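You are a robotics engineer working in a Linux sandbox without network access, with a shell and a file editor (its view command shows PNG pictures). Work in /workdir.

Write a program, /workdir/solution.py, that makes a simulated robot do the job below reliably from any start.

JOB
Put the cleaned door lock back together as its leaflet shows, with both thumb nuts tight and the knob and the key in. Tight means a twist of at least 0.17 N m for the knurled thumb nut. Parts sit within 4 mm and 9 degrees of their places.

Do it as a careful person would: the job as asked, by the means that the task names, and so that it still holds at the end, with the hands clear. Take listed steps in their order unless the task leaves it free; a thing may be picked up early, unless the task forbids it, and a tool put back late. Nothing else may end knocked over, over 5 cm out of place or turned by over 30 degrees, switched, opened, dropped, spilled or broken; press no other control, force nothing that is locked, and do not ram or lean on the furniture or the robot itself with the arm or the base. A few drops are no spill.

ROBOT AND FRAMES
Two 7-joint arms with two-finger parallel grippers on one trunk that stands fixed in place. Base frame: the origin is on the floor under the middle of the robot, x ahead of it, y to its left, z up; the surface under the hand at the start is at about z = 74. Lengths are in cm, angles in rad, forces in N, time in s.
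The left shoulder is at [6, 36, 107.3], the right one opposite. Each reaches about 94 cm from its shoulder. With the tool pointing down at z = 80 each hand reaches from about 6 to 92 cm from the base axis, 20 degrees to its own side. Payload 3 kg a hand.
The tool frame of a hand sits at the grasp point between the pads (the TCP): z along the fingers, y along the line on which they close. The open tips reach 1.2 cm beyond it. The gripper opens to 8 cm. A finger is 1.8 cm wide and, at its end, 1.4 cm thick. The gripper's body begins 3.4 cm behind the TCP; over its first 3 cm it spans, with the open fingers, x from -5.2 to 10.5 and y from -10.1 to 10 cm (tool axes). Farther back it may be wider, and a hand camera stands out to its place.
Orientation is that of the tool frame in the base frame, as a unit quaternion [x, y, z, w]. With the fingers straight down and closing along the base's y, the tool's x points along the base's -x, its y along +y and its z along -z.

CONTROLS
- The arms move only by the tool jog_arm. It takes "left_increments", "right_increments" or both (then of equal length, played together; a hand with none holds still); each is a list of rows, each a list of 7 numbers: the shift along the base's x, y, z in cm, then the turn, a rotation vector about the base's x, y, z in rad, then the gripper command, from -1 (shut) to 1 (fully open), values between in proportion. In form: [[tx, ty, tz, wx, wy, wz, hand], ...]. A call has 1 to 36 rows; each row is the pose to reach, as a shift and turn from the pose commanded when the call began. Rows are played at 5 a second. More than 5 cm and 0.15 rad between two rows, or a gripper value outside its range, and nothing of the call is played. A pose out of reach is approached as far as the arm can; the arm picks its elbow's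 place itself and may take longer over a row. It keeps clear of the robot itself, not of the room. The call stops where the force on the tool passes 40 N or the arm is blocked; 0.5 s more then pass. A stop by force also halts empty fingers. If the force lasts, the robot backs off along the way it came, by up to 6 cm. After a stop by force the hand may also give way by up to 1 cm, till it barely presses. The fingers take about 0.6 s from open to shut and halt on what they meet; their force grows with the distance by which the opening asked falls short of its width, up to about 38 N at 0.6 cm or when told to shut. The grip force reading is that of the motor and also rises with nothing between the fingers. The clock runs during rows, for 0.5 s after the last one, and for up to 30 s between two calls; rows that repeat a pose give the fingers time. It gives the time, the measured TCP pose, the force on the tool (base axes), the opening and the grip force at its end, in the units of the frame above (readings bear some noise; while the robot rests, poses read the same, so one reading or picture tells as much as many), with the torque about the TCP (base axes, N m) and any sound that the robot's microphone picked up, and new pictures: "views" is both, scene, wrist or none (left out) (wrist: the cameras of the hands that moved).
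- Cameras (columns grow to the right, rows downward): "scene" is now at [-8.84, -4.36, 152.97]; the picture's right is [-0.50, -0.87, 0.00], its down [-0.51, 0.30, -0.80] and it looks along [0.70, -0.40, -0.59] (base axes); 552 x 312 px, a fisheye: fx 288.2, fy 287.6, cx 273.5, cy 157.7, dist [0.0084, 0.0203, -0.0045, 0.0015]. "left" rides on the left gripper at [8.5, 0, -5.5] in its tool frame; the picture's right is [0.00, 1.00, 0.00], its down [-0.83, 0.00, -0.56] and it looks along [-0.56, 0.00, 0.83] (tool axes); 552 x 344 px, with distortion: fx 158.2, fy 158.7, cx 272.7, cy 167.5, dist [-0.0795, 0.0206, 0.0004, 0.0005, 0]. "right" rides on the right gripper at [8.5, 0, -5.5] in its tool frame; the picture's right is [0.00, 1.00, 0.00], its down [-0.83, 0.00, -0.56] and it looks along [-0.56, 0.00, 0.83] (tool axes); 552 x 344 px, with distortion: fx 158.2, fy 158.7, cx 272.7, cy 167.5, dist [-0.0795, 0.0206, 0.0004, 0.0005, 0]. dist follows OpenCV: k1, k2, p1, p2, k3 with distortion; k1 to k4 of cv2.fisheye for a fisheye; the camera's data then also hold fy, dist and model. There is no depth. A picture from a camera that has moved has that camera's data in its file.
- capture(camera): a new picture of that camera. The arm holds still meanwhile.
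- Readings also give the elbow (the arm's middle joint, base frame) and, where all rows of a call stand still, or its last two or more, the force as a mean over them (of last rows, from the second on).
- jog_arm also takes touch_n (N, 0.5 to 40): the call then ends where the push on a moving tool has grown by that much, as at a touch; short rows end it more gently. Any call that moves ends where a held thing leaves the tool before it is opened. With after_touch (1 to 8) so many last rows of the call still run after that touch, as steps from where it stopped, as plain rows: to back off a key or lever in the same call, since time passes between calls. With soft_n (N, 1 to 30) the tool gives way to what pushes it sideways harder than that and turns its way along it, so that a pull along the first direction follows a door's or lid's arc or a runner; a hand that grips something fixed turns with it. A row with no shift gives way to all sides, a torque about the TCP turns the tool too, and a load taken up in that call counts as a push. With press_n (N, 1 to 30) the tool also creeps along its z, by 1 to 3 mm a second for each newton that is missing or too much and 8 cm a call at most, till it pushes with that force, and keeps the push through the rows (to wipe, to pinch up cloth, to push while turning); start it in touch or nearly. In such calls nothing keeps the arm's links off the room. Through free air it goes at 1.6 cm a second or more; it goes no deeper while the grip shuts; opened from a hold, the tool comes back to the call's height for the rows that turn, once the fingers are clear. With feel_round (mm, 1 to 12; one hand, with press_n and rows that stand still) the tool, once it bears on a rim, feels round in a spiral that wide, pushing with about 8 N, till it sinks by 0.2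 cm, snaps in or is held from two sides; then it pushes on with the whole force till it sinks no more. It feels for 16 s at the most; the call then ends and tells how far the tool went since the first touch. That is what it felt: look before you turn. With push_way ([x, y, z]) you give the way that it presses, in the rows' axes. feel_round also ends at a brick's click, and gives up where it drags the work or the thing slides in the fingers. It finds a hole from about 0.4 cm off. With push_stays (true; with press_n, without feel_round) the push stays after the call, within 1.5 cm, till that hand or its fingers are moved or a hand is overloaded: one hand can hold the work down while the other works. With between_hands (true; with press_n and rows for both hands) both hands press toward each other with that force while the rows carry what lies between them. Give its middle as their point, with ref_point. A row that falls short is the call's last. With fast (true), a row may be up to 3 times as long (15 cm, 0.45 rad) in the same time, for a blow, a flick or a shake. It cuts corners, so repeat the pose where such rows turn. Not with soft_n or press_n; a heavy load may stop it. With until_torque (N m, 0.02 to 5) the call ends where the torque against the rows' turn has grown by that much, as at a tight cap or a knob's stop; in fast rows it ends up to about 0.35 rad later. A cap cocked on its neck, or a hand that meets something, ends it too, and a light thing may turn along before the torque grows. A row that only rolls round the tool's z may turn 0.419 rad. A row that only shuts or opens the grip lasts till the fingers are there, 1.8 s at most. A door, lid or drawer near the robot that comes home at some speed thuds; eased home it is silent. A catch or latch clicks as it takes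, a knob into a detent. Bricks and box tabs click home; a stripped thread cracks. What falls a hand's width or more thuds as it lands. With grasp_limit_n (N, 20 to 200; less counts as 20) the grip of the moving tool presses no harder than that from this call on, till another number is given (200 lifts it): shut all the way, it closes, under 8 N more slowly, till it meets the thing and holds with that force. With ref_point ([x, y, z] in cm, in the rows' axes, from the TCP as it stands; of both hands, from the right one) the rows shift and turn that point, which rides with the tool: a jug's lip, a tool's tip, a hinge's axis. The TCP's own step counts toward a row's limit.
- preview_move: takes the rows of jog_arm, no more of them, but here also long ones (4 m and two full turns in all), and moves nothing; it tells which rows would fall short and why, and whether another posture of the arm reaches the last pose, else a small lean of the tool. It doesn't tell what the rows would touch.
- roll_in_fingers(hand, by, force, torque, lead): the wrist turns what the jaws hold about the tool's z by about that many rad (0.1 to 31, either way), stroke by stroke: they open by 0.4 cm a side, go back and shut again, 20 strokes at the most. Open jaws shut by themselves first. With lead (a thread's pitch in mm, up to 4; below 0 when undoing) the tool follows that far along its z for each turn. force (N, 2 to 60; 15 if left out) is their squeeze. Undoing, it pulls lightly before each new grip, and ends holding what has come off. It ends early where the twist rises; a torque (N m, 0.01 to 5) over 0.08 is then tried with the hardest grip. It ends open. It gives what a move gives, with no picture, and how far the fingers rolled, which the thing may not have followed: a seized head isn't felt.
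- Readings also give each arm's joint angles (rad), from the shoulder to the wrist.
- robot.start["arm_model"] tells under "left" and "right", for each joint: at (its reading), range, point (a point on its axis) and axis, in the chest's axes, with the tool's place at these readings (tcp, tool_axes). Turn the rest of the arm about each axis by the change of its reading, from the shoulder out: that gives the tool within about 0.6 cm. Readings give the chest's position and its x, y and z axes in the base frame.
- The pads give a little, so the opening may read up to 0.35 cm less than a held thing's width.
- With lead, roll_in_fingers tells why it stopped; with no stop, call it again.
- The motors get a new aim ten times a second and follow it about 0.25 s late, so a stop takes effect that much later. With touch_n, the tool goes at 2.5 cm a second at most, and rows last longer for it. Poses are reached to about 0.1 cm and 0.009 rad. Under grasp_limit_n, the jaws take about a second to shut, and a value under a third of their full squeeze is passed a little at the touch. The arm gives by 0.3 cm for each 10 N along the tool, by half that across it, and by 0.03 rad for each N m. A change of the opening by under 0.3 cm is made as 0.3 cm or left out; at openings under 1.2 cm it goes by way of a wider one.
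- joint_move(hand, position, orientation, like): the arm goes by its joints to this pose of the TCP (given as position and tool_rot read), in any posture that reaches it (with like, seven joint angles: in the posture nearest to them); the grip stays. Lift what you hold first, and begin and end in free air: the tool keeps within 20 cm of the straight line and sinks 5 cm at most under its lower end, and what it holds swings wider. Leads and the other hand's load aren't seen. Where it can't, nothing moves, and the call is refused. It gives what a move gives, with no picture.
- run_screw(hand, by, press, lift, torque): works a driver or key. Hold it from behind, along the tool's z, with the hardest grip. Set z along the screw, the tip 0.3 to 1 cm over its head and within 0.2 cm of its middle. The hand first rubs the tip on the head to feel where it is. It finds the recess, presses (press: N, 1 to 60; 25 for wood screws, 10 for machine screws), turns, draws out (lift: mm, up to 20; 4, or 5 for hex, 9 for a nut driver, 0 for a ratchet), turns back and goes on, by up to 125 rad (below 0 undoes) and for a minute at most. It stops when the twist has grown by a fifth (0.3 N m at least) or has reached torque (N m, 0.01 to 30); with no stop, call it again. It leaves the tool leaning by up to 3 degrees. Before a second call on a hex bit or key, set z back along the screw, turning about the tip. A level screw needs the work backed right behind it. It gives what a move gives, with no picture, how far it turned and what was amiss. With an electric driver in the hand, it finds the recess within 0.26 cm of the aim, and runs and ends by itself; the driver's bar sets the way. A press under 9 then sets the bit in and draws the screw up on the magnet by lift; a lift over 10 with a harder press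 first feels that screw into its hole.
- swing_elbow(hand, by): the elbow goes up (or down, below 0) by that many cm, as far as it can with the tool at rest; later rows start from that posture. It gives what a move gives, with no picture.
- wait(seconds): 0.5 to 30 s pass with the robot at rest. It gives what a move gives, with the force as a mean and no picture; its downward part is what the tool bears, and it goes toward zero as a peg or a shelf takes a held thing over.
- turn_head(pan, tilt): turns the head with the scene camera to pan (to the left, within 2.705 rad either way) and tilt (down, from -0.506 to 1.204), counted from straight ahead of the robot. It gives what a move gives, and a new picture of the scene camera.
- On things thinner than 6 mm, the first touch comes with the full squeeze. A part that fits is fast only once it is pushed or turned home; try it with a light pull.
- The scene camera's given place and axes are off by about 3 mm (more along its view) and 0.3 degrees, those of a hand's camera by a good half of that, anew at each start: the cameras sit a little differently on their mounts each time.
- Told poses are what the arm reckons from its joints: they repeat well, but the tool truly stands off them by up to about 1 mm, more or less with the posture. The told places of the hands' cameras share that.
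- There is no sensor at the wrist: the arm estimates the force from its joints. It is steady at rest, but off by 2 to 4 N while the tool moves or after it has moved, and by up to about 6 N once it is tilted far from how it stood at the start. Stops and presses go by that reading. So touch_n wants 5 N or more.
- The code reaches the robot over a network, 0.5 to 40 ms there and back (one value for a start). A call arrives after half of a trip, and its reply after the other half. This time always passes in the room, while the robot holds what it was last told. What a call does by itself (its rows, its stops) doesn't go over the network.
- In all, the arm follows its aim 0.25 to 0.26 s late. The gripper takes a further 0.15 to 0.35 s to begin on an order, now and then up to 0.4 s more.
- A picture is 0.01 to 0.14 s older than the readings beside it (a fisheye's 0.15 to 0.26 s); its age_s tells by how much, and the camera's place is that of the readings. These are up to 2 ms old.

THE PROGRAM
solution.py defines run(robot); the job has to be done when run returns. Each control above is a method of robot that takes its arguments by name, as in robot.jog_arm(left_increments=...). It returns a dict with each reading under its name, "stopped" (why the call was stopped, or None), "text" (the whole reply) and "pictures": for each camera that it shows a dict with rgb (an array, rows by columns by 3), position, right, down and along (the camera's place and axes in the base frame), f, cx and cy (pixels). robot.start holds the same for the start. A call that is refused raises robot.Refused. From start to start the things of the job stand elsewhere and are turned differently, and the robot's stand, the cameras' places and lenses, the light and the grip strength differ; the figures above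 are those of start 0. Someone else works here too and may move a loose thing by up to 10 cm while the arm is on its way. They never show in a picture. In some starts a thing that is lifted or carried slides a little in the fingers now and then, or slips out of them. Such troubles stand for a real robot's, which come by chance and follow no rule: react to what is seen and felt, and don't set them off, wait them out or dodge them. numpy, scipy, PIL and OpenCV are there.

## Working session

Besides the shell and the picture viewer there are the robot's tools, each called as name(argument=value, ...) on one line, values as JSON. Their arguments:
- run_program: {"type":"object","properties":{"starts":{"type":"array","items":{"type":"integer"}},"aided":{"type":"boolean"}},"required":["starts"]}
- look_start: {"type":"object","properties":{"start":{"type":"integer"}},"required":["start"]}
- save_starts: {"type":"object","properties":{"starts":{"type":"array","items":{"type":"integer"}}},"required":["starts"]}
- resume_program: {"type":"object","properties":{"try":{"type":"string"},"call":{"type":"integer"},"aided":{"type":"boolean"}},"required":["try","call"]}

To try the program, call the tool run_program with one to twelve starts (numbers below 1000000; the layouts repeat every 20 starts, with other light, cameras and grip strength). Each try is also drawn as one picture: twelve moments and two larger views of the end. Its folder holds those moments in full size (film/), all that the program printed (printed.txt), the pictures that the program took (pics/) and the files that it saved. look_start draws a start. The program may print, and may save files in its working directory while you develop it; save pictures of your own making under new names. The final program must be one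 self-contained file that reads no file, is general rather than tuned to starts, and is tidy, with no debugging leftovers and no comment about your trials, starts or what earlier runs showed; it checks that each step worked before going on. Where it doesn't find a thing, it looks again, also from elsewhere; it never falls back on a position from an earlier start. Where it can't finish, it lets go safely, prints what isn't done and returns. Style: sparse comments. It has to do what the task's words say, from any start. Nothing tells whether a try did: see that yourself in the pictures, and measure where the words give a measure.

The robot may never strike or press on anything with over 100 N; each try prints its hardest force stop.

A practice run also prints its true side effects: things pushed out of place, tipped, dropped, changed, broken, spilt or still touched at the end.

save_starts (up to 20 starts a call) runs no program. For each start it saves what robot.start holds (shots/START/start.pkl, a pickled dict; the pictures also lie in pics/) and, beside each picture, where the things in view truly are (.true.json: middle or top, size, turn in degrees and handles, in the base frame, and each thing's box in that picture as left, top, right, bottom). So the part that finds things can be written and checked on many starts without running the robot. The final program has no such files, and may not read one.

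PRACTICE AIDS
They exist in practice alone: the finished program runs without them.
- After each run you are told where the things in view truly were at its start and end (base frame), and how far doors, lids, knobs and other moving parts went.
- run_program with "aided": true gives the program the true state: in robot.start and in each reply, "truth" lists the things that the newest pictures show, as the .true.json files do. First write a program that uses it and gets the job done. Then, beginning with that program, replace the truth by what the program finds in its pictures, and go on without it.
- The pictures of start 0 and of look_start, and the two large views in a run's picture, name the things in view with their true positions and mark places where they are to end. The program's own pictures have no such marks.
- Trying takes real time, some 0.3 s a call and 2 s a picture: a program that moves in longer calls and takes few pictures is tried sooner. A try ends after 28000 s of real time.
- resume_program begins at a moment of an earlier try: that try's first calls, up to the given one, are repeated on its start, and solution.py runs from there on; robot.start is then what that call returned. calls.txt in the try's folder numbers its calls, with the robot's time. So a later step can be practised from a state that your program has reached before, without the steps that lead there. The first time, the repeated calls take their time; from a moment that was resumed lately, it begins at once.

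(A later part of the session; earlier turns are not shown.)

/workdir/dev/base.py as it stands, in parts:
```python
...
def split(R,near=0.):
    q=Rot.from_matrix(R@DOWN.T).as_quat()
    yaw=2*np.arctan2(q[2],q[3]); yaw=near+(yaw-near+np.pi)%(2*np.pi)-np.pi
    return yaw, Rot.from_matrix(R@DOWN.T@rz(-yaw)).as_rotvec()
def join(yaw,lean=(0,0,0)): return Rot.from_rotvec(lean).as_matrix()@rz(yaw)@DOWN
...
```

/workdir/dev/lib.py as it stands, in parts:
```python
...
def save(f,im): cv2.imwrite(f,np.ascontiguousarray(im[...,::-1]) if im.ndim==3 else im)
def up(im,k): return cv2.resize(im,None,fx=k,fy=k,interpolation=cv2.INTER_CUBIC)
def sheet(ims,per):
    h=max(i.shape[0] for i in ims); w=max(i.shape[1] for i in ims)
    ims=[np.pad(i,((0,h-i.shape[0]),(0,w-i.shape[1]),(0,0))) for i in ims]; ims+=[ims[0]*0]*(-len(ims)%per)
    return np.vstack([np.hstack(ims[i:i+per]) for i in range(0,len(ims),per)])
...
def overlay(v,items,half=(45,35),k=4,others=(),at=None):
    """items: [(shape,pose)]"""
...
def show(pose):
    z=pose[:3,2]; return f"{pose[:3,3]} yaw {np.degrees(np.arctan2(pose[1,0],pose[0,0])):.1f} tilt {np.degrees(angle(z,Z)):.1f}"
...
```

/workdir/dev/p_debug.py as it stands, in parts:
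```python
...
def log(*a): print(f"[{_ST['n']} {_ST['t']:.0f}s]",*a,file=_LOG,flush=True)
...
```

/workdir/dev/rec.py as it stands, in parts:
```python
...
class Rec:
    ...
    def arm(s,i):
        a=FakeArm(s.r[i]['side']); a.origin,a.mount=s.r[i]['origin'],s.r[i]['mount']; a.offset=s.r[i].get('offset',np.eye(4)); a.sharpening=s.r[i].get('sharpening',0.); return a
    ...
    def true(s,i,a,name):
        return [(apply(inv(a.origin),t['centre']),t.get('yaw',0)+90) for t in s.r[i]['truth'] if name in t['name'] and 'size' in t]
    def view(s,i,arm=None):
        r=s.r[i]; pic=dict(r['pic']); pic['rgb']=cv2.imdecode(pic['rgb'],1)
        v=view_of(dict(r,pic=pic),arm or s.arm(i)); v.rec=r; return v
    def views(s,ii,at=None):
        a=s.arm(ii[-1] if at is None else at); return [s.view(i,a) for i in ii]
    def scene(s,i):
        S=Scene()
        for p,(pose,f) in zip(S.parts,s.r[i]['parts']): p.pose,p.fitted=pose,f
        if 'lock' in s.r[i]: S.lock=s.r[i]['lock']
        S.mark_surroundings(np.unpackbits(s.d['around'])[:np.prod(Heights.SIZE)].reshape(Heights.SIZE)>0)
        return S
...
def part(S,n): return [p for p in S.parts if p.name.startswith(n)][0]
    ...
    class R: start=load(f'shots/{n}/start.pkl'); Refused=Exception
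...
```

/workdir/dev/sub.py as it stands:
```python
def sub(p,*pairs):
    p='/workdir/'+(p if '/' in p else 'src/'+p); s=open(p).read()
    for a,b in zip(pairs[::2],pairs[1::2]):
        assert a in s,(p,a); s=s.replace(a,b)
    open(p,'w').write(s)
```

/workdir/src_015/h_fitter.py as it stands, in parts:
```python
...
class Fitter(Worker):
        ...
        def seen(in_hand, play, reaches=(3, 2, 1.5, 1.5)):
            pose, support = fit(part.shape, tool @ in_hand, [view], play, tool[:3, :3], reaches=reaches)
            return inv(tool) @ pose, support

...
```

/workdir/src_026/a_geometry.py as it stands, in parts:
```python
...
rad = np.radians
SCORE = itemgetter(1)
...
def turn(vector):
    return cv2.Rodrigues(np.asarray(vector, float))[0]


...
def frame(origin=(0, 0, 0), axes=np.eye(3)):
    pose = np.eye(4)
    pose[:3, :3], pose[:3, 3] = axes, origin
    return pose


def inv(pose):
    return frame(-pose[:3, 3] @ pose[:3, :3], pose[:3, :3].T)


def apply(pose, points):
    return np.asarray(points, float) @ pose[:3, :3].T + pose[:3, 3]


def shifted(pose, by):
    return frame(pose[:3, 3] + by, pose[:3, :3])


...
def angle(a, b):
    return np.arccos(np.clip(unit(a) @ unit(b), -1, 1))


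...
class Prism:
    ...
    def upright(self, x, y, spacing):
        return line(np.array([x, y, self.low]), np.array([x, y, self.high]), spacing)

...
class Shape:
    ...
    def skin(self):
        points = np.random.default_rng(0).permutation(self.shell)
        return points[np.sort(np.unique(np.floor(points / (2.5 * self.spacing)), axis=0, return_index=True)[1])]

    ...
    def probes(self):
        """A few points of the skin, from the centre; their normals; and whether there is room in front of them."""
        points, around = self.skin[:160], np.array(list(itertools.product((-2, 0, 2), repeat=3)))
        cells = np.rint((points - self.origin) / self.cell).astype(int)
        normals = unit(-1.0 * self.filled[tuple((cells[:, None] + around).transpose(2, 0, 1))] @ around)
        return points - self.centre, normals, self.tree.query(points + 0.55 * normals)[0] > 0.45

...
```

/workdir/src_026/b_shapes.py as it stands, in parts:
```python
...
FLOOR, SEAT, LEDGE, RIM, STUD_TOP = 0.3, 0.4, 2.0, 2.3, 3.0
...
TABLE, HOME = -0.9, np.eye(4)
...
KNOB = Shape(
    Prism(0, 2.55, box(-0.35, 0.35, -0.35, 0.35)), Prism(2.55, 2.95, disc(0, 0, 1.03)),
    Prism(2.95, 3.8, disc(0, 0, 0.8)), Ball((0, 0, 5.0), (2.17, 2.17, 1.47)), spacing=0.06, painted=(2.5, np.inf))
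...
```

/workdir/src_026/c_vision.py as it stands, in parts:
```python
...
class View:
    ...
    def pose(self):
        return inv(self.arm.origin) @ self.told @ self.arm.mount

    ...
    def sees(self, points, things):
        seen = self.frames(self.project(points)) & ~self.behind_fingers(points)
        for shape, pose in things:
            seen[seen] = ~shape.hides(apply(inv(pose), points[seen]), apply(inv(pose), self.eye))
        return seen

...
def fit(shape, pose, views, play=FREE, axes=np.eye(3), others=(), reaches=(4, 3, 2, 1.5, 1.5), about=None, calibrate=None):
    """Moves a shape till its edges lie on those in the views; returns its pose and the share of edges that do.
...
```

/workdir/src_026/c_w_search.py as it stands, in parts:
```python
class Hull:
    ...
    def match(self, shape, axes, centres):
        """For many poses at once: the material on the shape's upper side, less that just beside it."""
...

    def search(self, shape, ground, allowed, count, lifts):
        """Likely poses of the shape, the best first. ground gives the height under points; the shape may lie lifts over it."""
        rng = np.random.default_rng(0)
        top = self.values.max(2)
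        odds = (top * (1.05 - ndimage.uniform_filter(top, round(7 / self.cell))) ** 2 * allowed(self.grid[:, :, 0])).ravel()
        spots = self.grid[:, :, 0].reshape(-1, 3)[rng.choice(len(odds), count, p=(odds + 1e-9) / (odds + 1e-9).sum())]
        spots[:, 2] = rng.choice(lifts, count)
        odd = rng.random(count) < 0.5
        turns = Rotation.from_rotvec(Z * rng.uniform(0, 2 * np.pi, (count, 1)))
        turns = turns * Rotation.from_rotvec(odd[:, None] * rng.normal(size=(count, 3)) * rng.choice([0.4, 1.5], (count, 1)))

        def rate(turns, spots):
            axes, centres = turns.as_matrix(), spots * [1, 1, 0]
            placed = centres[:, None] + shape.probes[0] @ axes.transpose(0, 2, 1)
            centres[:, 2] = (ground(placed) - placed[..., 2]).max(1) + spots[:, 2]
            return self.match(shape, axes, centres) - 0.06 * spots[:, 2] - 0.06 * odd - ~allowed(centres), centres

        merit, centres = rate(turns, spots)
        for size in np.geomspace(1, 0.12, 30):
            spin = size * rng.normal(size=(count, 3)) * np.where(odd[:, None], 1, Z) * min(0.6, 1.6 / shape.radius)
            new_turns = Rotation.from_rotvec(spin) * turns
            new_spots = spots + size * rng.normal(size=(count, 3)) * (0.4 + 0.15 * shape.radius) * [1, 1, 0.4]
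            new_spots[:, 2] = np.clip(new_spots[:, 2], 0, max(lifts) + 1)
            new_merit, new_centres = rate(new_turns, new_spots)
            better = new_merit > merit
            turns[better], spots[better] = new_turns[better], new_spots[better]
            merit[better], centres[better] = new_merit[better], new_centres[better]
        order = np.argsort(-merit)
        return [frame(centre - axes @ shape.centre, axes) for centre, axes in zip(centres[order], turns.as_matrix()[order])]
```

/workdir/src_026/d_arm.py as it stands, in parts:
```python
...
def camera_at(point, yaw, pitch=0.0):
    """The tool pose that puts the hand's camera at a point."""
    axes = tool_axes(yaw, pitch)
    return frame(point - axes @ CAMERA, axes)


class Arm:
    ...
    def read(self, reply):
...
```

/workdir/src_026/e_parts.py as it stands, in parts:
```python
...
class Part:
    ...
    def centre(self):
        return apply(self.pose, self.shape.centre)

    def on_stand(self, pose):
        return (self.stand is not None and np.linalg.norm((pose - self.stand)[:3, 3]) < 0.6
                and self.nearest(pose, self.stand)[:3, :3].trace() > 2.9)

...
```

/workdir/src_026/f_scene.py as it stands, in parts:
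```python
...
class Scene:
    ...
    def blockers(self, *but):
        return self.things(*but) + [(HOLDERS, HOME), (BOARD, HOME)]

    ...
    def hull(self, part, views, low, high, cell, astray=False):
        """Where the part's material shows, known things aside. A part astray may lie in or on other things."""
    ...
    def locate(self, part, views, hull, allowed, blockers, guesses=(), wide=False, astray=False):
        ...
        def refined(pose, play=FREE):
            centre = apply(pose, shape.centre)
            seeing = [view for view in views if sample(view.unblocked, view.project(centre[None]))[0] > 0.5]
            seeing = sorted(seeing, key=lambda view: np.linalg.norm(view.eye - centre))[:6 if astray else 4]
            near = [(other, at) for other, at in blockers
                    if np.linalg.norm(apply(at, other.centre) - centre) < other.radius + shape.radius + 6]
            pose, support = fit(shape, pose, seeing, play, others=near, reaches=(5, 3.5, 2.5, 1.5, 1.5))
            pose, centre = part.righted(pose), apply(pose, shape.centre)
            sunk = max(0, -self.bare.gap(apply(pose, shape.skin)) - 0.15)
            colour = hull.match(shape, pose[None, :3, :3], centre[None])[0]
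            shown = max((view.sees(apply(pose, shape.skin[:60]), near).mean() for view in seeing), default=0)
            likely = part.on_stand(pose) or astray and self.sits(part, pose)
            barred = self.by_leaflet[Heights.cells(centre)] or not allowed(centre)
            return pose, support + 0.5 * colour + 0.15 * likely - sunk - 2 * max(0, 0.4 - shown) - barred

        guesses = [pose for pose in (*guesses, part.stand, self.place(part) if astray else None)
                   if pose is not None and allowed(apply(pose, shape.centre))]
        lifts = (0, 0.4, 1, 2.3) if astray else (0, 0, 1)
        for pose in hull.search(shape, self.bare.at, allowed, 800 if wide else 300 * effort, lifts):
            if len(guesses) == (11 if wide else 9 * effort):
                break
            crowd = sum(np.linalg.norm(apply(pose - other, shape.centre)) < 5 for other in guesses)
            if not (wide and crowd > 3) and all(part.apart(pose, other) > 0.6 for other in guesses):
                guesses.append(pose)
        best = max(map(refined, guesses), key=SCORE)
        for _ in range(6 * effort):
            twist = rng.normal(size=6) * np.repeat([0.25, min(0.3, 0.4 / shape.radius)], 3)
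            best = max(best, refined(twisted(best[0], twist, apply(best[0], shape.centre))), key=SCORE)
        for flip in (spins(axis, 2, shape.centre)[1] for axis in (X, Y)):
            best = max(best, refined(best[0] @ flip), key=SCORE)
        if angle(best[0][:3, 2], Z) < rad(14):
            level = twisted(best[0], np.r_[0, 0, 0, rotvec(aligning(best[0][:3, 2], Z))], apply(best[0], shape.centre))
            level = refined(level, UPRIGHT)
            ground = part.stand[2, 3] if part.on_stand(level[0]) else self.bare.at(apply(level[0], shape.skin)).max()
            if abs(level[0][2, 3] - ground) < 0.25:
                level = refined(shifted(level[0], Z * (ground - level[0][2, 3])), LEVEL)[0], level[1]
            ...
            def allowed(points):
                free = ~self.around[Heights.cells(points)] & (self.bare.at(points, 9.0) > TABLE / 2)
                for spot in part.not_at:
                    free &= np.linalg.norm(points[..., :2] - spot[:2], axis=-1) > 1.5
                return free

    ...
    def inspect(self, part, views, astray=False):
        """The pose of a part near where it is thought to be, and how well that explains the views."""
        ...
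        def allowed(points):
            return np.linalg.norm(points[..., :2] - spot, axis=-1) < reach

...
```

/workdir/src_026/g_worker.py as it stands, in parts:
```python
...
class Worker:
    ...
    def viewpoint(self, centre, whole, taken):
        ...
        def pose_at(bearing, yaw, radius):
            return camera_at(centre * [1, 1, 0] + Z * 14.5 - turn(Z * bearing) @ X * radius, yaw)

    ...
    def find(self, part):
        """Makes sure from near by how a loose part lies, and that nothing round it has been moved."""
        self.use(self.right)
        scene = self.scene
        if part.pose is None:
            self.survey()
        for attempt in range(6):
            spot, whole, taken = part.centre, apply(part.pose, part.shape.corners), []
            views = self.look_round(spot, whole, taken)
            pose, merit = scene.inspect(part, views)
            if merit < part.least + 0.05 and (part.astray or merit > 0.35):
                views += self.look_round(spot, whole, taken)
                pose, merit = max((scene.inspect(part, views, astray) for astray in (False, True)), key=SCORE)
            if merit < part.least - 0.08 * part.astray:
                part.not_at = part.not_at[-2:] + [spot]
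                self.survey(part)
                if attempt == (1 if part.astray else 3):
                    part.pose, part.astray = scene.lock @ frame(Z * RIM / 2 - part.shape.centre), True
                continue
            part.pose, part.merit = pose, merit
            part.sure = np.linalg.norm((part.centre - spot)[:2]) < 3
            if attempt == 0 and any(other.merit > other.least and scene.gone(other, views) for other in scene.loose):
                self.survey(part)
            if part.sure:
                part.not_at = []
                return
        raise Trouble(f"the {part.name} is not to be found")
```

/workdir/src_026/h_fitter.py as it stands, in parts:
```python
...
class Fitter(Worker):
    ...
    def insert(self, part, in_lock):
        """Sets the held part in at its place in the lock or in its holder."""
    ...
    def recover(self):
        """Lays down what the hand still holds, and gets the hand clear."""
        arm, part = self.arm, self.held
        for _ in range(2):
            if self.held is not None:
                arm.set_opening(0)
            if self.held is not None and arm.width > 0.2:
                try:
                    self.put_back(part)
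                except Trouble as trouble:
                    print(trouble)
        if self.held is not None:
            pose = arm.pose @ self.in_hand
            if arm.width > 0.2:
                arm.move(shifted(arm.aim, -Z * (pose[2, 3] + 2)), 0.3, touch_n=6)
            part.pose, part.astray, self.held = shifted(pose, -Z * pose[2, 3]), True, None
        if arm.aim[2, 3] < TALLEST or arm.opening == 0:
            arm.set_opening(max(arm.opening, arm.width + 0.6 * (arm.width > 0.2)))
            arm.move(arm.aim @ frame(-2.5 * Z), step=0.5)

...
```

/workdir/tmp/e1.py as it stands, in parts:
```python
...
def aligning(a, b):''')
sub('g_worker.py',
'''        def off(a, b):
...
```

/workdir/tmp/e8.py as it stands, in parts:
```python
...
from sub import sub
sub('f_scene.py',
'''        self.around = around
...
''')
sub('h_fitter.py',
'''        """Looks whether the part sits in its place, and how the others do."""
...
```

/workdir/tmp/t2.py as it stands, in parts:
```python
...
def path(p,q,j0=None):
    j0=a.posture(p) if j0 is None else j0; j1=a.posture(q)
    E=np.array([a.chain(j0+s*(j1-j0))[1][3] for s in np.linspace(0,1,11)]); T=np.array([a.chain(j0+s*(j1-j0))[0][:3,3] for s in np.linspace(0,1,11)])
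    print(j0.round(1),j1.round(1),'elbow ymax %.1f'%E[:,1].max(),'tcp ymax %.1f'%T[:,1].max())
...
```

```bash
cd /workdir && cat dev/lib.py | head -40; cat > dev/t_ins.py <<'E'
# re-runs inspect on recorded view groups; usage: t_ins.py runs mode(drop|normal) part-regex shard nshards [every]
from rec import *
import re
TN={'latch':'latch','follower':'follower','spring':'spring','dead bolt':'dead bolt','brass lever':'brass lever','copper lever':'copper lever','cover':'cover','knob':'knob','key':'key','first nut':'nut','second nut':'nut'}
jobs=[]
for f in sorted(g for r in sys.argv[1].split(',') for g in glob.glob(f'runs/{r}*/log.txt')):
    L=open(f).read().split('\n'); seen={}; dropped=None
    for l in L:
        m=re.search(r'next_move \w+ (.*) cost',l)
        if m: cur=m[1]
        if 'DROP ' in l or 'left the tool' in l or 'slipped' in l: dropped=cur
        m=re.search(r'inspect v(\d+) (.*?) (ASTRAY )?(-?\d\.\d\d) .*true-est \[(.*?)\]',l)
        if m:
            k=(f.split('/')[1],m[2],int(m[1])); e=np.linalg.norm(np.array(m[5].split(),float))
            if k not in seen: seen[k]=[dropped==m[2],[]]
            seen[k][1].append((float(m[4]),e))
    jobs+=[(k,v[1]) for k,v in seen.items() if v[0]==(sys.argv[2]=='drop') and re.search(sys.argv[3],k[1])]
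jobs=jobs[::int(sys.argv[6]) if len(sys.argv)>6 else 1]; R=None
for (run,name,i),old in jobs[int(sys.argv[4])::int(sys.argv[5])]:
    if R is None or run not in R.dir: R=Rec(run)
    S=R.scene(i+2); P=part(S,name); A=R.arm(i+2); V=R.views([i,i+1,i+2])
    T=[t for t in R.r[i+2]['truth'] if TN[name] in t['name'] and 'size' in t]
    if not T: continue
    C=[apply(inv(A.origin),t['centre']) for t in T]; j=np.argmin([np.linalg.norm(c-P.centre) for c in C]); d=np.linalg.norm((C[j]-P.centre)[:2])
    if d>(7 if sys.argv[2]=='drop' else 3) and d<99 and os.environ.get('FAR') is None: continue
    t=time.process_time(); pose,merit=S.inspect(P,V,sys.argv[2]=='drop'); e=min(np.linalg.norm(c-apply(pose,P.shape.centre)) for c in C)
    print(f"{run[:3]}/{run[9:]} {name[:6]} v{i} d{d:.0f} z{C[j][2]:.1f} t{T[j].get('tilt',0)} old {' '.join('%.2f/%.1f'%o for o in old)} NEW {merit:.2f}/{e:.1f} t{np.degrees(angle(pose[:3,2],Z)):.0f} {time.process_time()-t:.0f}s{' <<<' if e>.45 else ''}",flush=True)
E
python - <<'E'
import sys; sys.path.insert(0,'dev')
from sub import sub
sub('c_w_search.py','''    def search(self, shape, ground, allowed, count, lifts):
        """Likely poses of the shape, the best first. ground gives the height under points; the shape may lie lifts over it."""''',
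'''    def search(self, shape, ground, allowed, count, lifts, toppled):
        """Likely poses of the shape, the best first.

        ground gives the height under points, and the shape may lie lifts over it; toppled is the chance that it isn't upright.
        """''',
'''        turns = turns * Rotation.from_rotvec(odd[:, None] * rng.normal(size=(count, 3)) * rng.choice([0.4, 1.5], (count, 1)))
''','''        sides = np.pi / 2 * rng.choice([X, -X, Y, -Y, 2 * X], count) * (rng.random((count, 1)) < toppled)
        turns = turns * Rotation.from_rotvec(0.4 * odd[:, None] * rng.normal(size=(count, 3))) * Rotation.from_rotvec(sides)
''',
'''            return self.match(shape, axes, centres) - 0.06 * spots[:, 2] - 0.06 * odd - ~allowed(centres), centres
''','''            return self.match(shape, axes, centres) - 0.06 * (spots[:, 2] + (odd | sides.any(1))) - ~allowed(centres), centres
''',
'''            new_turns = Rotation.from_rotvec(spin) * turns
            new_spots = spots + size * rng.normal(size=(count, 3)) * (0.4 + 0.15 * shape.radius) * [1, 1, 0.4]
''','''            new_turns, pivots = Rotation.from_rotvec(spin) * turns, rng.choice(shape.probes[0], count)
            new_spots = spots + size * rng.normal(size=(count, 3)) * (0.4 + 0.15 * shape.radius) * [1, 1, 0.4]
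            new_spots += (turns.apply(pivots) - new_turns.apply(pivots)) * [1, 1, 0]
''')
sub('f_scene.py','''            shown = max((view.sees(apply(pose, shape.skin[:60]), near).mean() for view in seeing), default=0)
''','''            top = apply(pose, shape.centre + shape.probes[0][np.argsort(shape.probes[1] @ pose[2, :3])[-50:]])
            shown = np.any([view.sees(top, near) for view in seeing], 0).mean()
''','- 2 * max(0, 0.4 - shown) - barred','- 1.2 * max(0, 0.85 - shown) - barred',
'800 if wide else 300 * effort, lifts):','800 if wide else 300 * effort, lifts, 0.3 + 0.3 * astray):')
E
for k in 0 1; do OMP_NUM_THREADS=1 timeout 560 python dev/t_ins.py 026 drop 'key|knob' $k 2 > tmp/o$k.txt 2>&1 & done; wait; sort tmp/o0.txt tmp/o1.txt | cut -c1-110
```

```text
import glob,os
_d=os.path.dirname(os.path.abspath(__file__))
for _f in sorted(glob.glob(_d+'/../src/*.py')): exec(compile(open(_f).read(),_f,'exec'))
import pickle
def load(f): return pickle.load(open(f,'rb'))
def save(f,im): cv2.imwrite(f,np.ascontiguousarray(im[...,::-1]) if im.ndim==3 else im)
def up(im,k): return cv2.resize(im,None,fx=k,fy=k,interpolation=cv2.INTER_CUBIC)
def sheet(ims,per):
    h=max(i.shape[0] for i in ims); w=max(i.shape[1] for i in ims)
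    ims=[np.pad(i,((0,h-i.shape[0]),(0,w-i.shape[1]),(0,0))) for i in ims]; ims+=[ims[0]*0]*(-len(ims)%per)
    return np.vstack([np.hstack(ims[i:i+per]) for i in range(0,len(ims),per)])
np.set_printoptions(precision=3,suppress=True,linewidth=160)
class FakeArm:
    def __init__(s,side='right'): s.mount=np.eye(4); s.offset=np.eye(4); s.sharpening=0.; s.side=side; s.origin=np.eye(4)
def view_of(rec,arm):
    arm.told=rec['pose'] if 'pose' in rec else frame(rec['p'],rec['R']); arm.width=rec['w']
    v=View(rec['pic'],arm); v.truth=rec.get('truth'); return v
def overlay(v,items,half=(45,35),k=4,others=(),at=None):
    """items: [(shape,pose)]"""
    m=np.round(v.project(apply(items[0][1],items[0][0].centre) if at is None else at)); m=np.clip(m,0,[551,343])
    im=up(cv2.getRectSubPix(v.rgb,(2*half[0],2*half[1]),(m[0]+.5,m[1]+.5)),k); im=(255*(im/255.)**.75).astype(np.uint8)
    for (shape,pose),c in zip(items,[(255,0,0),(0,255,255),(255,0,255),(0,255,0)]*5):
        pts,_=v.outline(shape,pose,[o for o in list(others)+list(items) if o[1] is not pose])
        for p in v.project(apply(pose,pts))[::2]:
            cv2.circle(im,tuple(np.int32(((p-m-.5+np.array(half))*k-.5+k/2-k/2)*16)),9,c,-1,cv2.LINE_AA,4)
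    return im
def show(pose):
    z=pose[:3,2]; return f"{pose[:3,3]} yaw {np.degrees(np.arctan2(pose[1,0],pose[0,0])):.1f} tilt {np.degrees(angle(z,Z)):.1f}"
def bright(im): return (255*(im/255.)**.75).astype(np.uint8)
026/100 key v134 d5 z0.4 t90 old 0.37/3.1 0.28/2.2 0.72/3.5 NEW 0.96/0.2 t90 6s
026/100 key v140 d4 z0.4 t90 old 0.71/3.5 NEW 0.86/0.2 t93 6s
026/100 key v144 d3 z0.4 t90 old 0.74/3.3 NEW 0.84/0.2 t93 5s
026/100 key v148 d3 z0.4 t90 old 0.67/1.5 NEW 0.84/0.1 t91 5s
026/100 key v153 d5 z0.4 t90 old 0.64/2.9 NEW 0.90/0.1 t89 5s
026/100 key v157 d3 z0.4 t90 old 0.68/2.8 NEW 0.97/0.2 t89 6s
026/100 key v161 d3 z0.4 t90 old 1.01/0.1 NEW 0.90/0.1 t90 6s
026/100 key v166 d0 z3.4 t90 old 0.93/0.1 NEW 0.93/0.1 t90 6s
026/100 knob v184 d0 z3.3 t0 old 0.90/0.2 NEW 0.89/0.2 t0 7s
026/102 key v164 d7 z2.8 t90 old 0.33/4.4 0.34/4.8 0.58/0.4 NEW 0.61/0.2 t97 6s
026/102 key v170 d0 z2.8 t90 old 0.45/0.4 0.40/0.4 0.62/3.9 NEW 0.89/0.1 t90 6s
026/102 key v176 d4 z2.8 t90 old 0.38/3.9 0.48/4.0 0.61/3.9 NEW 0.59/3.9 t85 6s <<<
026/102 key v184 d5 z0.4 t90 old 0.70/4.2 NEW 0.82/0.1 t90 5s
026/102 key v189 d4 z1.5 t70 old 0.56/4.3 NEW 0.82/0.1 t64 5s
026/102 key v192 d4 z1.5 t70 old 0.56/4.3 NEW 0.84/0.1 t70 6s
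026/102 key v195 d4 z1.5 t70 old 0.55/4.3 NEW 0.84/0.1 t69 5s
026/102 key v198 d4 z1.5 t70 old 0.55/4.3 NEW 0.83/0.1 t70 6s
026/102 key v201 d4 z1.5 t70 old 0.56/4.3 NEW 0.60/4.4 t104 6s <<<
026/105 key v191 d5 z0.3 t90 old 0.33/3.4 0.31/2.7 0.82/0.2 NEW 0.68/2.3 t92 6s <<<
026/105 key v197 d0 z0.3 t90 old 0.81/0.1 NEW 0.92/0.1 t91 5s
026/105 key v202 d0 z2.7 t90 old 0.51/0.3 0.53/0.3 0.70/0.3 NEW 0.70/0.5 t81 6s <<<
026/105 key v221 d2 z2.7 t90 old 0.15/4.1 0.13/4.1 0.55/3.5 NEW 0.50/3.1 t92 6s <<<
026/105 key v228 d3 z2.7 t90 old 0.40/3.5 0.31/3.6 0.55/3.5 NEW 0.74/0.2 t92 6s
026/105 key v235 d4 z2.7 t90 old 0.32/3.6 0.31/3.6 0.53/3.2 NEW 0.68/0.2 t94 5s
026/105 key v241 d3 z2.7 t90 old 0.30/3.3 0.34/3.2 0.85/0.2 NEW 0.87/0.3 t88 6s
026/105 key v247 d0 z2.7 t90 old 0.44/0.2 0.43/0.2 0.85/0.2 NEW 0.85/0.2 t88 6s
026/105 key v255 d0 z2.7 t90 old 0.65/0.1 NEW 0.89/0.1 t90 5s
026/108 key v140 d4 z0.3 t90 old 0.26/3.2 0.26/3.0 0.89/0.1 NEW 0.85/0.1 t90 5s
026/108 key v146 d0 z0.3 t90 old 0.89/0.1 NEW 0.89/0.1 t91 5s
026/108 key v151 d0 z3.3 t90 old 0.60/0.5 NEW 0.65/0.3 t94 5s
026/108 key v164 d1 z2.7 t90 old 0.40/0.5 0.40/0.6 0.59/0.2 NEW 0.54/0.6 t72 5s <<<
026/108 key v170 d0 z2.7 t90 old 0.47/0.1 0.48/0.1 0.73/0.1 NEW 0.68/0.0 t89 6s
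026/108 key v178 d0 z3.3 t90 old 0.82/0.1 NEW 0.82/0.1 t90 5s
026/108 key v191 d2 z2.7 t90 old 0.17/2.2 0.10/2.2 0.57/1.0 NEW 0.47/2.5 t89 5s <<<
026/108 key v197 d0 z2.7 t90 old 0.39/0.8 0.36/0.9 0.85/0.1 NEW 0.54/3.4 t88 6s <<<
026/109 key v167 d0 z3.8 t5 old 0.28/0.4 0.24/0.7 0.54/0.1 NEW 0.63/0.3 t3 5s
026/109 knob v208 d4 z5.5 t151 old 0.12/3.0 0.15/2.9 0.43/3.6 NEW 0.56/3.7 t43 6s <<<
026/109 knob v298 d2 z5.5 t173 old 0.05/3.3 0.11/4.0 0.51/3.4 NEW 0.51/3.9 t69 7s <<<
026/109 knob v388 d2 z5.5 t173 old 0.13/4.0 0.09/3.6 0.52/3.2 NEW 0.49/3.5 t81 7s <<<
026/109 knob v478 d2 z5.5 t173 old 0.12/3.3 0.08/3.6 0.50/2.0 NEW 0.51/3.7 t77 7s <<<
026/83 key v160 d3 z0.3 t90 old 0.66/1.5 NEW 0.90/0.1 t89 6s
026/83 key v165 d3 z1.2 t89 old 0.54/0.4 0.54/0.5 0.60/0.4 NEW 0.63/0.5 t90 6s <<<
026/83 key v171 d0 z1.2 t89 old 0.77/0.1 NEW 0.77/0.1 t90 5s
026/83 key v176 d2 z2.5 t125 old 0.63/0.1 NEW 0.49/1.1 t128 6s <<<
026/83 key v181 d2 z2.4 t121 old 0.39/0.3 0.43/0.8 0.50/0.1 NEW 0.51/1.3 t136 6s <<<
026/83 key v208 d3 z2.4 t121 old 0.60/0.1 NEW 0.79/0.1 t122 6s
026/83 key v213 d2 z2.6 t129 old 0.61/1.7 NEW 0.77/0.1 t130 5s
026/83 key v218 d2 z0.3 t90 old 0.85/0.2 NEW 1.00/0.2 t90 5s
026/83 key v223 d0 z2.7 t90 old 0.65/0.1 NEW 0.86/0.1 t90 6s
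026/96 key v160 d0 z5.7 t0 old 0.35/2.2 0.29/5.5 0.31/6.1 NEW 0.34/5.1 t5 4s <<<
026/96 key v220 d1 z0.2 t90 old 0.85/0.1 NEW 0.82/0.1 t90 6s
026/96 key v223 d0 z0.2 t90 old 0.84/0.1 NEW 0.87/0.1 t90 6s
026/96 key v226 d0 z0.2 t90 old 0.88/0.1 NEW 0.91/0.1 t89 6s
026/96 key v229 d0 z0.2 t90 old 0.85/0.1 NEW 0.88/0.1 t89 6s
026/96 key v232 d0 z0.2 t90 old 0.84/0.1 NEW 0.87/0.1 t88 6s
026/96 key v235 d0 z0.2 t90 old 0.87/0.1 NEW 0.90/0.1 t88 6s
026/96 key v238 d0 z0.2 t90 old 0.85/0.1 NEW 0.88/0.1 t90 6s
026/96 knob v246 d0 z3.1 t0 old 0.83/0.1 NEW 0.82/0.1 t0 6s
026/97 key v157 d5 z0.3 t90 old 0.28/3.4 0.34/3.5 0.78/0.2 NEW 0.79/0.2 t90 4s
026/97 key v163 d0 z0.3 t90 old 0.82/0.3 NEW 0.82/0.2 t90 5s
026/97 key v168 d0 z2.7 t90 old 0.49/0.5 0.56/0.5 0.80/0.1 NEW 0.57/4.3 t89 6s <<<
026/97 key v184 d4 z0.3 t90 old 0.28/2.8 0.25/3.0 0.39/0.3 NEW 0.75/0.2 t87 5s
026/97 key v220 d5 z0.3 t90 old 0.52/1.8 0.48/2.4 0.82/0.2 NEW 0.91/0.3 t91 6s
026/97 key v226 d0 z0.3 t90 old 0.83/0.2 NEW 0.88/0.2 t89 5s
026/97 key v231 d3 z1.8 t118 old 0.59/0.2 NEW 0.53/0.2 t112 5s
026/97 key v234 d0 z1.8 t118 old 0.74/0.2 NEW 0.87/0.2 t118 5s
026/97 key v237 d0 z1.8 t118 old 0.75/0.2 NEW 0.89/0.2 t119 5s
026/97 key v240 d0 z1.8 t118 old 0.76/0.2 NEW 0.90/0.2 t119 5s
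026/98 key v152 d3 z0.3 t90 old 0.38/3.7 0.34/1.0 0.32/0.6 NEW 0.69/0.1 t91 5s
026/98 key v167 d4 z0.3 t90 old 0.59/4.0 NEW 0.95/0.1 t89 4s
026/98 key v170 d4 z0.3 t90 old 0.74/3.2 NEW 0.89/0.2 t88 5s
026/98 key v174 d3 z0.3 t90 old 0.72/3.3 NEW 0.71/0.5 t89 5s <<<
026/98 key v178 d3 z0.3 t90 old 0.73/3.3 NEW 0.94/0.2 t89 5s
026/98 key v188 d3 z0.3 t90 old 0.72/3.4 NEW 0.65/3.2 t89 5s <<<
026/98 key v192 d3 z0.3 t90 old 0.72/3.4 NEW 0.66/1.6 t91 5s <<<
026/98 key v196 d3 z0.3 t90 old 0.73/3.4 NEW 0.94/0.1 t90 5s
026/98 knob v205 d0 z4.0 t0 old 0.51/0.2 0.30/0.3 0.88/0.2 NEW 0.99/0.2 t0 6s
```

```bash
cd /workdir && cat > dev/t_ins2.py <<'E'
from rec import *
# usage: run:part:idx ... ; shows the astray fit in the 3 views, and the hull from above
ims=[]
for a in sys.argv[1:]:
    run,name,i=a.split(':'); i=int(i); R=Rec(run); S=R.scene(i+2); P=part(S,name); A=R.arm(i+2); V=R.views([i,i+1,i+2])
    c=[apply(inv(A.origin),t['centre']) for t in R.r[i+2]['truth'] if name in t['name'] and 'size' in t][0]
    pose,m=S.inspect(P,V,True); print(a,round(m,2),show(pose),c)
    ims+=[overlay(v,[(P.shape,pose)],(60,45),2,at=c) for v in V]
    h=S.hull(P,V,c[:2]-9,c[:2]+9,.2,True); k=int((c[2]-TABLE)/.2+.5); ims.append(np.dstack([up(np.uint8(255*h.values[:,::-1,k].T),2)]*3))
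save('tmp/a.png',sheet(ims,4))
E
python dev/t_ins2.py 026_start102:key:176 026_start105:key:191 026_start108:key:197 026_start97:key:168 026_start98:key:188 026_start109:knob:298
```

```text
026_start102:key:176 0.59 [-0.002  1.605  2.208] yaw 123.5 tilt 84.9 [6.722 3.751 2.76 ]
026_start105:key:191 0.68 [14.303  0.371  0.457] yaw 40.7 tilt 92.2 [18.747 -1.89   0.34 ]
026_start108:key:197 0.54 [ 3.478 -4.802  2.605] yaw 77.0 tilt 87.9 [-1.814 -1.264  2.7  ]
026_start97:key:168 0.57 [ -2.253 -11.227   2.731] yaw -168.2 tilt 89.5 [-4.268 -3.851  2.72 ]
026_start98:key:188 0.65 [14.545 -6.065  0.202] yaw 2.2 tilt 89.3 [16.626 -0.316  0.3  ]
026_start109:knob:298 0.51 [ 4.645 -4.82   0.896] yaw 47.5 tilt 69.2 [ 1.02  -1.735  5.49 ]
```

View /workdir/tmp/a.png

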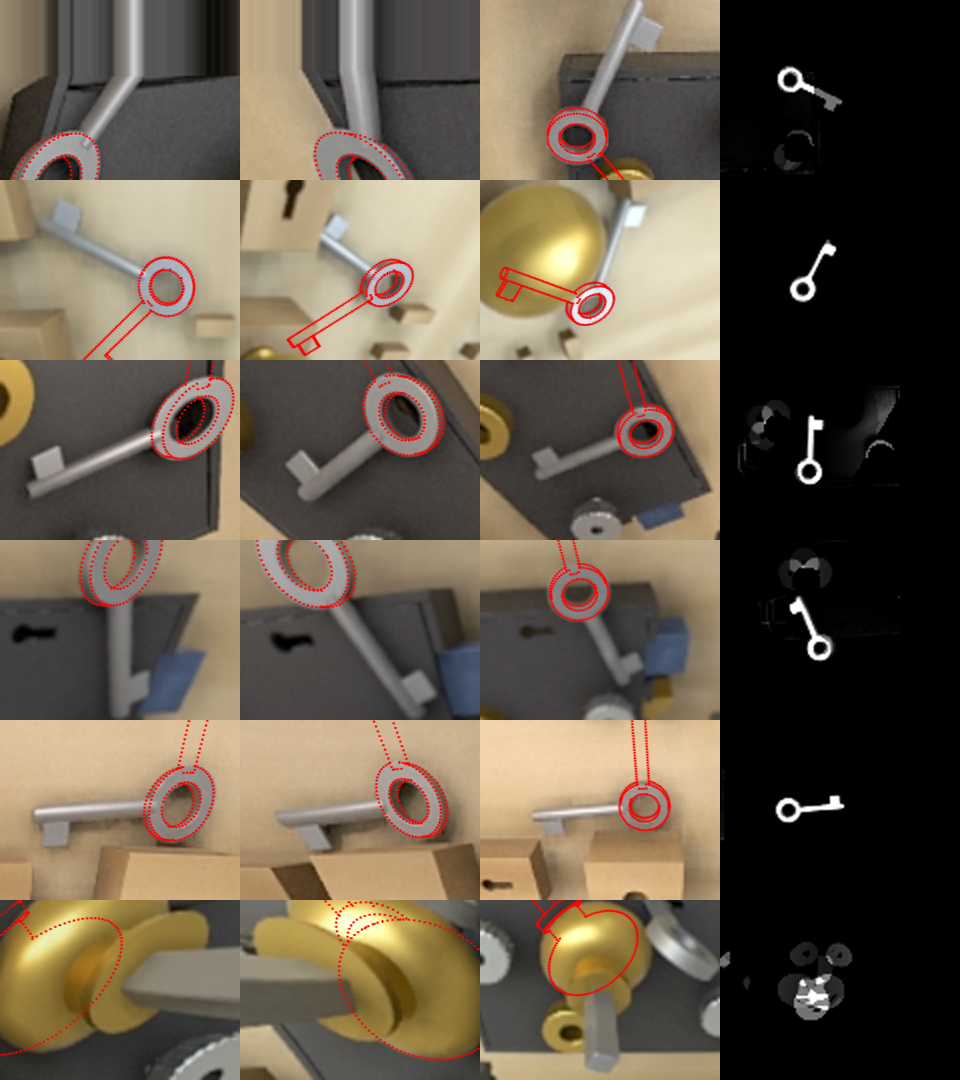

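```bash
cd /workdir && python - <<'E'
import sys; sys.path.insert(0,'dev')
from sub import sub
sub('f_scene.py','''        best = max(map(refined, guesses), key=SCORE)
''','''        best = max(map(refined, guesses), key=SCORE)
        if part.tall and not part.on_stand(best[0]):
            best = max([best, *map(refined, hull.swivel(shape, best[0], Z * (shape.high[2] - 1.2)))], key=SCORE)
''')
s=open('src/c_w_search.py').read()
s+='''
    def swivel(self, shape, pose, head, count=20000):
        """The likeliest poses that leave the shape's head where it is."""
        axes = Rotation.random(count, 0).as_matrix()
        origins = apply(pose, head) - axes @ head
        return [frame(origins[i], axes[i]) for i in np.argsort(-self.match(shape, axes, origins + axes @ shape.centre))[:8]]
'''
open('src/c_w_search.py','w').write(s)
sub('g_worker.py','''            return camera_at(centre * [1, 1, 0] + Z * 14.5 - turn(Z * bearing) @ X * radius, yaw)''',
'''            return camera_at(np.r_[centre[:2], max(14.5, 2 * whole[:, 2].max())] - turn(Z * bearing) @ X * radius, yaw)''',
'''            pose, merit = scene.inspect(part, views)
''','''            pose, merit = scene.inspect(part, views, part.astray)
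''')
sub('h_fitter.py','''shifted(pose, -Z * pose[2, 3]), True, None''','''shifted(pose, Z * (RIM * part.tall - pose[2, 3])), True, None''')
E
for k in 0 1; do OMP_NUM_THREADS=1 timeout 570 python dev/t_ins.py 026 drop 'key|knob' $k 2 > tmp/o$k.txt 2>&1 & done; wait; sort tmp/o0.txt tmp/o1.txt | grep '<<<' | cut -c1-110; cat tmp/o?.txt | grep -v '<<<' | sed 's/.*NEW //' | cut -c1-4 | sort | tr '\n' ' '
cat > /tmp/s.py <<'E'
import sys; sys.path.insert(0,'dev')
from rec import *
R=Rec('026_start109'); 
for i0 in (184,199,214,229):
    ii=[i for i in range(i0-3,i0+12) if 'survey' in R.r[i]['tag']]; V=R.views(ii); S=R.scene(ii[-1]); P=part(S,'knob'); P.pose=frame((3,1,2.3))
    V=sorted(V,key=lambda v:np.linalg.norm(v.eye-[1,-2,4]))[:4]; pose,m=S.inspect(P,V,True); print(round(m,2),show(pose),apply(pose,KNOB.centre),R.true(ii[4],R.arm(ii[0]),'knob'))
E
python /tmp/s.py
```

```text
026/108 key v164 d1 z2.7 t90 old 0.40/0.5 0.40/0.6 0.59/0.2 NEW 0.54/0.6 t72 7s <<<
026/109 knob v208 d4 z5.5 t151 old 0.12/3.0 0.15/2.9 0.43/3.6 NEW 0.56/3.7 t43 8s <<<
026/109 knob v298 d2 z5.5 t173 old 0.05/3.3 0.11/4.0 0.51/3.4 NEW 0.51/3.9 t69 9s <<<
026/109 knob v388 d2 z5.5 t173 old 0.13/4.0 0.09/3.6 0.52/3.2 NEW 0.50/3.3 t87 9s <<<
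026/109 knob v478 d2 z5.5 t173 old 0.12/3.3 0.08/3.6 0.50/2.0 NEW 0.51/3.7 t77 9s <<<
026/83 key v165 d3 z1.2 t89 old 0.54/0.4 0.54/0.5 0.60/0.4 NEW 0.63/0.5 t90 7s <<<
026/83 key v176 d2 z2.5 t125 old 0.63/0.1 NEW 0.49/1.1 t128 7s <<<
026/83 key v181 d2 z2.4 t121 old 0.39/0.3 0.43/0.8 0.50/0.1 NEW 0.51/1.3 t136 7s <<<
026/96 key v160 d0 z5.7 t0 old 0.35/2.2 0.29/5.5 0.31/6.1 NEW 0.34/5.1 t5 5s <<<
0.65 0.71 0.71 0.78 0.79 0.79 0.80 0.81 0.82 0.82 0.83 0.83 0.83 0.84 0.85 0.85 0.85 0.86 0.86 0.86 0.86 0.87 0.87 0.87 0.87 0.87 0.88 0.88 0.88 0.88 0.89 0.89 0.89 0.89 0.89 0.89 0.89 0.90 0.90 0.90 0.90 0.90 0.90 0.90 0.91 0.91 0.91 0.91 0.92 0.92 0.93 0.93 0.94 0.94 0.94 0.95 0.95 0.95 0.95 0.96 0.96 0.97 0.97 0.97 0.97 0.99 1.00 1.01 30 k 31 k 32 n 33 f 34 n 36 M 37 f 38 s 39 n 0.69 [ 2.667 -0.057  0.059] yaw 147.9 tilt 39.5 [ 1.76  -1.905  2.554] [(array([ 0.905, -3.635,  5.49 ]), -32.0)]
0.67 [-3.117 -2.84   3.552] yaw 65.7 tilt 83.8 [ 0.099 -2.848  3.899] [(array([ 0.905, -3.635,  5.49 ]), -32.0)]
0.6 [-2.124  0.67   1.793] yaw -111.6 tilt 70.1 [ 0.237 -1.249  2.894] [(array([ 1.02 , -1.735,  5.49 ]), -25.0)]
0.6 [-0.685  0.517  0.264] yaw 10.3 tilt 41.0 [ 0.591 -1.18   2.704] [(array([ 1.02 , -1.735,  5.49 ]), -25.0)]
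```

```bash
cd /workdir && grep -h "inspect.* key [01]" runs/02[45]_*/log.txt | grep "22\.[0-9]* *3\.[0-9]" | awk '{print $6}' | sort | tr '\n' ' '; cat > /tmp/s.py <<'E'
import sys; sys.path.insert(0,'dev')
from rec import *
R=Rec('026_start109'); ims=[]
ii=[i for i in range(226,241) if 'survey' in R.r[i]['tag']]
for V in (sorted(R.views(ii),key=lambda v:np.linalg.norm(v.eye-[1,-2,4]))[:3],R.views([298,299,300])):
    S=R.scene(300); P=part(S,'knob'); c=np.array([1.02,-1.735,5.49]); res=[]
    for yaw in (0,22,45,67):
        ax=turn(Z*rad(yaw))@turn(X*np.pi); pose=frame(c-ax@KNOB.centre,ax)
        res.append(fit(KNOB,pose,V,others=S.blockers(P),reaches=(8,5,3.5,2.5,1.5,1.5)))
    pose,s=max(res,key=SCORE); h=S.hull(P,V,c[:2]-9,c[:2]+9,.2,True); cc=apply(pose,KNOB.centre)
    print(s,show(pose),cc,h.match(KNOB,pose[None,:3,:3],cc[None]))
    for g in h.search(KNOB,S.bare.at,lambda p:np.linalg.norm(p[...,:2]-c[:2],axis=-1)<7,900,(0,.4,1,2.3),.6)[:4]: print('  ',show(g),h.match(KNOB,g[None,:3,:3],apply(g,KNOB.centre)[None]))
    ims+=[overlay(v,[(KNOB,pose)],(80,60),1,at=c) for v in V]+[np.dstack([up(np.uint8(255*h.values[:,::-1,k].T),1)]*3) for k in (5,15,24)]
save('tmp/a.png',sheet(ims,6))
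E
python /tmp/s.py
```

```text
0.76 0.81 0.83 0.83 0.83 0.86 0.88 0.89 0.89 0.90 0.90 0.90 0.90 0.90 0.91 0.92 0.5179043179050763 [ 0.785 -1.616  8.687] yaw 63.5 tilt 172.9 [ 1.072 -1.896  5.477] [0.489]
   [-2.187 -2.493  0.114] yaw 77.0 tilt 42.9 [0.684]
   [ 0.475 -6.198  2.15 ] yaw -90.0 tilt 90.0 [0.662]
   [-1.736 -1.022  0.113] yaw 66.9 tilt 42.9 [0.659]
   [ 4.541 -0.468  0.372] yaw -56.7 tilt 48.4 [0.667]
0.3626716224517985 [ 0.805 -1.547  8.604] yaw 58.4 tilt 172.6 [ 1.064 -1.873  5.396] [0.545]
   [ 2.144 -5.705  0.019] yaw 54.2 tilt 52.3 [0.695]
   [ 3.571 -4.744 -0.151] yaw 177.7 tilt 45.3 [0.674]
   [ 0.535 -6.195  4.159] yaw 124.5 tilt 111.6 [0.687]
   [ 5.266 -0.339  3.678] yaw -109.5 tilt 108.6 [0.671]
```

View /workdir/tmp/a.png

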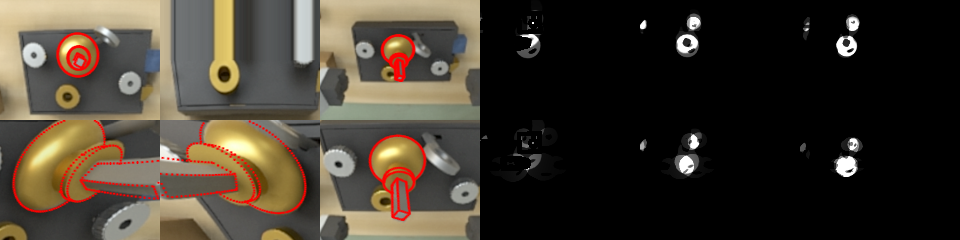

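```bash
cd /workdir && python - <<'E'
import sys; sys.path.insert(0,'dev')
from sub import sub
sub('c_w_search.py','''        """The likeliest poses that leave the shape's head where it is."""
        axes = Rotation.random(count, 0).as_matrix()
        origins = apply(pose, head) - axes @ head
        return [frame(origins[i], axes[i]) for i in np.argsort(-self.match(shape, axes, origins + axes @ shape.centre))[:8]]
''','''        """The likeliest poses that leave the shape's head about where it is, some of them upside down."""
        axes = Rotation.random(count, 0).as_matrix()
        origins = apply(pose, head) - axes @ head
        inverted = axes[:, 2, 2] < -0.97
        origins[inverted] += np.random.default_rng(0).normal(0, 0.5, (inverted.sum(), 3))
        order = np.argsort(-self.match(shape, axes, origins + axes @ shape.centre))
        return [frame(origins[i], axes[i]) for i in (*order[:8], *order[inverted[order]][:4])]
''')
E
cat > /tmp/s.py <<'E'
import sys; sys.path.insert(0,'dev')
from rec import *
R=Rec('026_start109'); 
for i0 in (184,199,214,229,208,298,388,478):
    ii=[i for i in range(i0-3,i0+12) if 'survey' in R.r[i]['tag']] if i0 not in (208,298,388,478) else list(range(i0,i0+6)); V=R.views(ii); S=R.scene(ii[-1]); P=part(S,'knob'); P.pose=frame((3,1,2.3))
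    V=sorted(V,key=lambda v:np.linalg.norm(v.eye-[1,-2,4]))[:6]; pose,m=S.inspect(P,V,True); print(round(m,2),show(pose),apply(pose,KNOB.centre),R.true(ii[4],R.arm(ii[0]),'knob'))
E
python /tmp/s.py
```

```text
0.61 [-0.543 -4.672  0.151] yaw 139.0 tilt 33.1 [ 0.691 -3.407  2.86 ] [(array([ 0.905, -3.635,  5.49 ]), -32.0)]
0.62 [4.012 0.002 0.725] yaw 159.5 tilt 50.7 [ 2.298 -1.822  2.775] [(array([ 0.905, -3.635,  5.49 ]), -32.0)]
0.66 [ 0.691 -1.744  8.657] yaw -27.4 tilt 173.4 [ 0.99  -1.971  5.443] [(array([ 1.02 , -1.735,  5.49 ]), -25.0)]
0.65 [ 0.696 -1.757  8.624] yaw -64.5 tilt 173.1 [ 1.033 -1.957  5.412] [(array([ 1.02 , -1.735,  5.49 ]), -25.0)]
0.5 [2.31  0.415 0.052] yaw -107.9 tilt 41.2 [ 1.707 -1.63   2.484] [(array([ 0.905, -3.635,  5.49 ]), -32.0)]
0.63 [ 0.886 -1.939  8.61 ] yaw 15.1 tilt 175.7 [ 1.126 -1.984  5.384] [(array([ 1.02 , -1.735,  5.49 ]), -25.0)]
0.58 [ 0.424 -1.471  8.472] yaw 22.7 tilt 168.5 [ 0.945 -1.851  5.302] [(array([ 1.02 , -1.735,  5.49 ]), -25.0)]
0.55 [ 0.015 -2.029  8.343] yaw -76.2 tilt 165.1 [ 0.847 -2.078  5.217] [(array([ 1.02 , -1.735,  5.49 ]), -25.0)]
```

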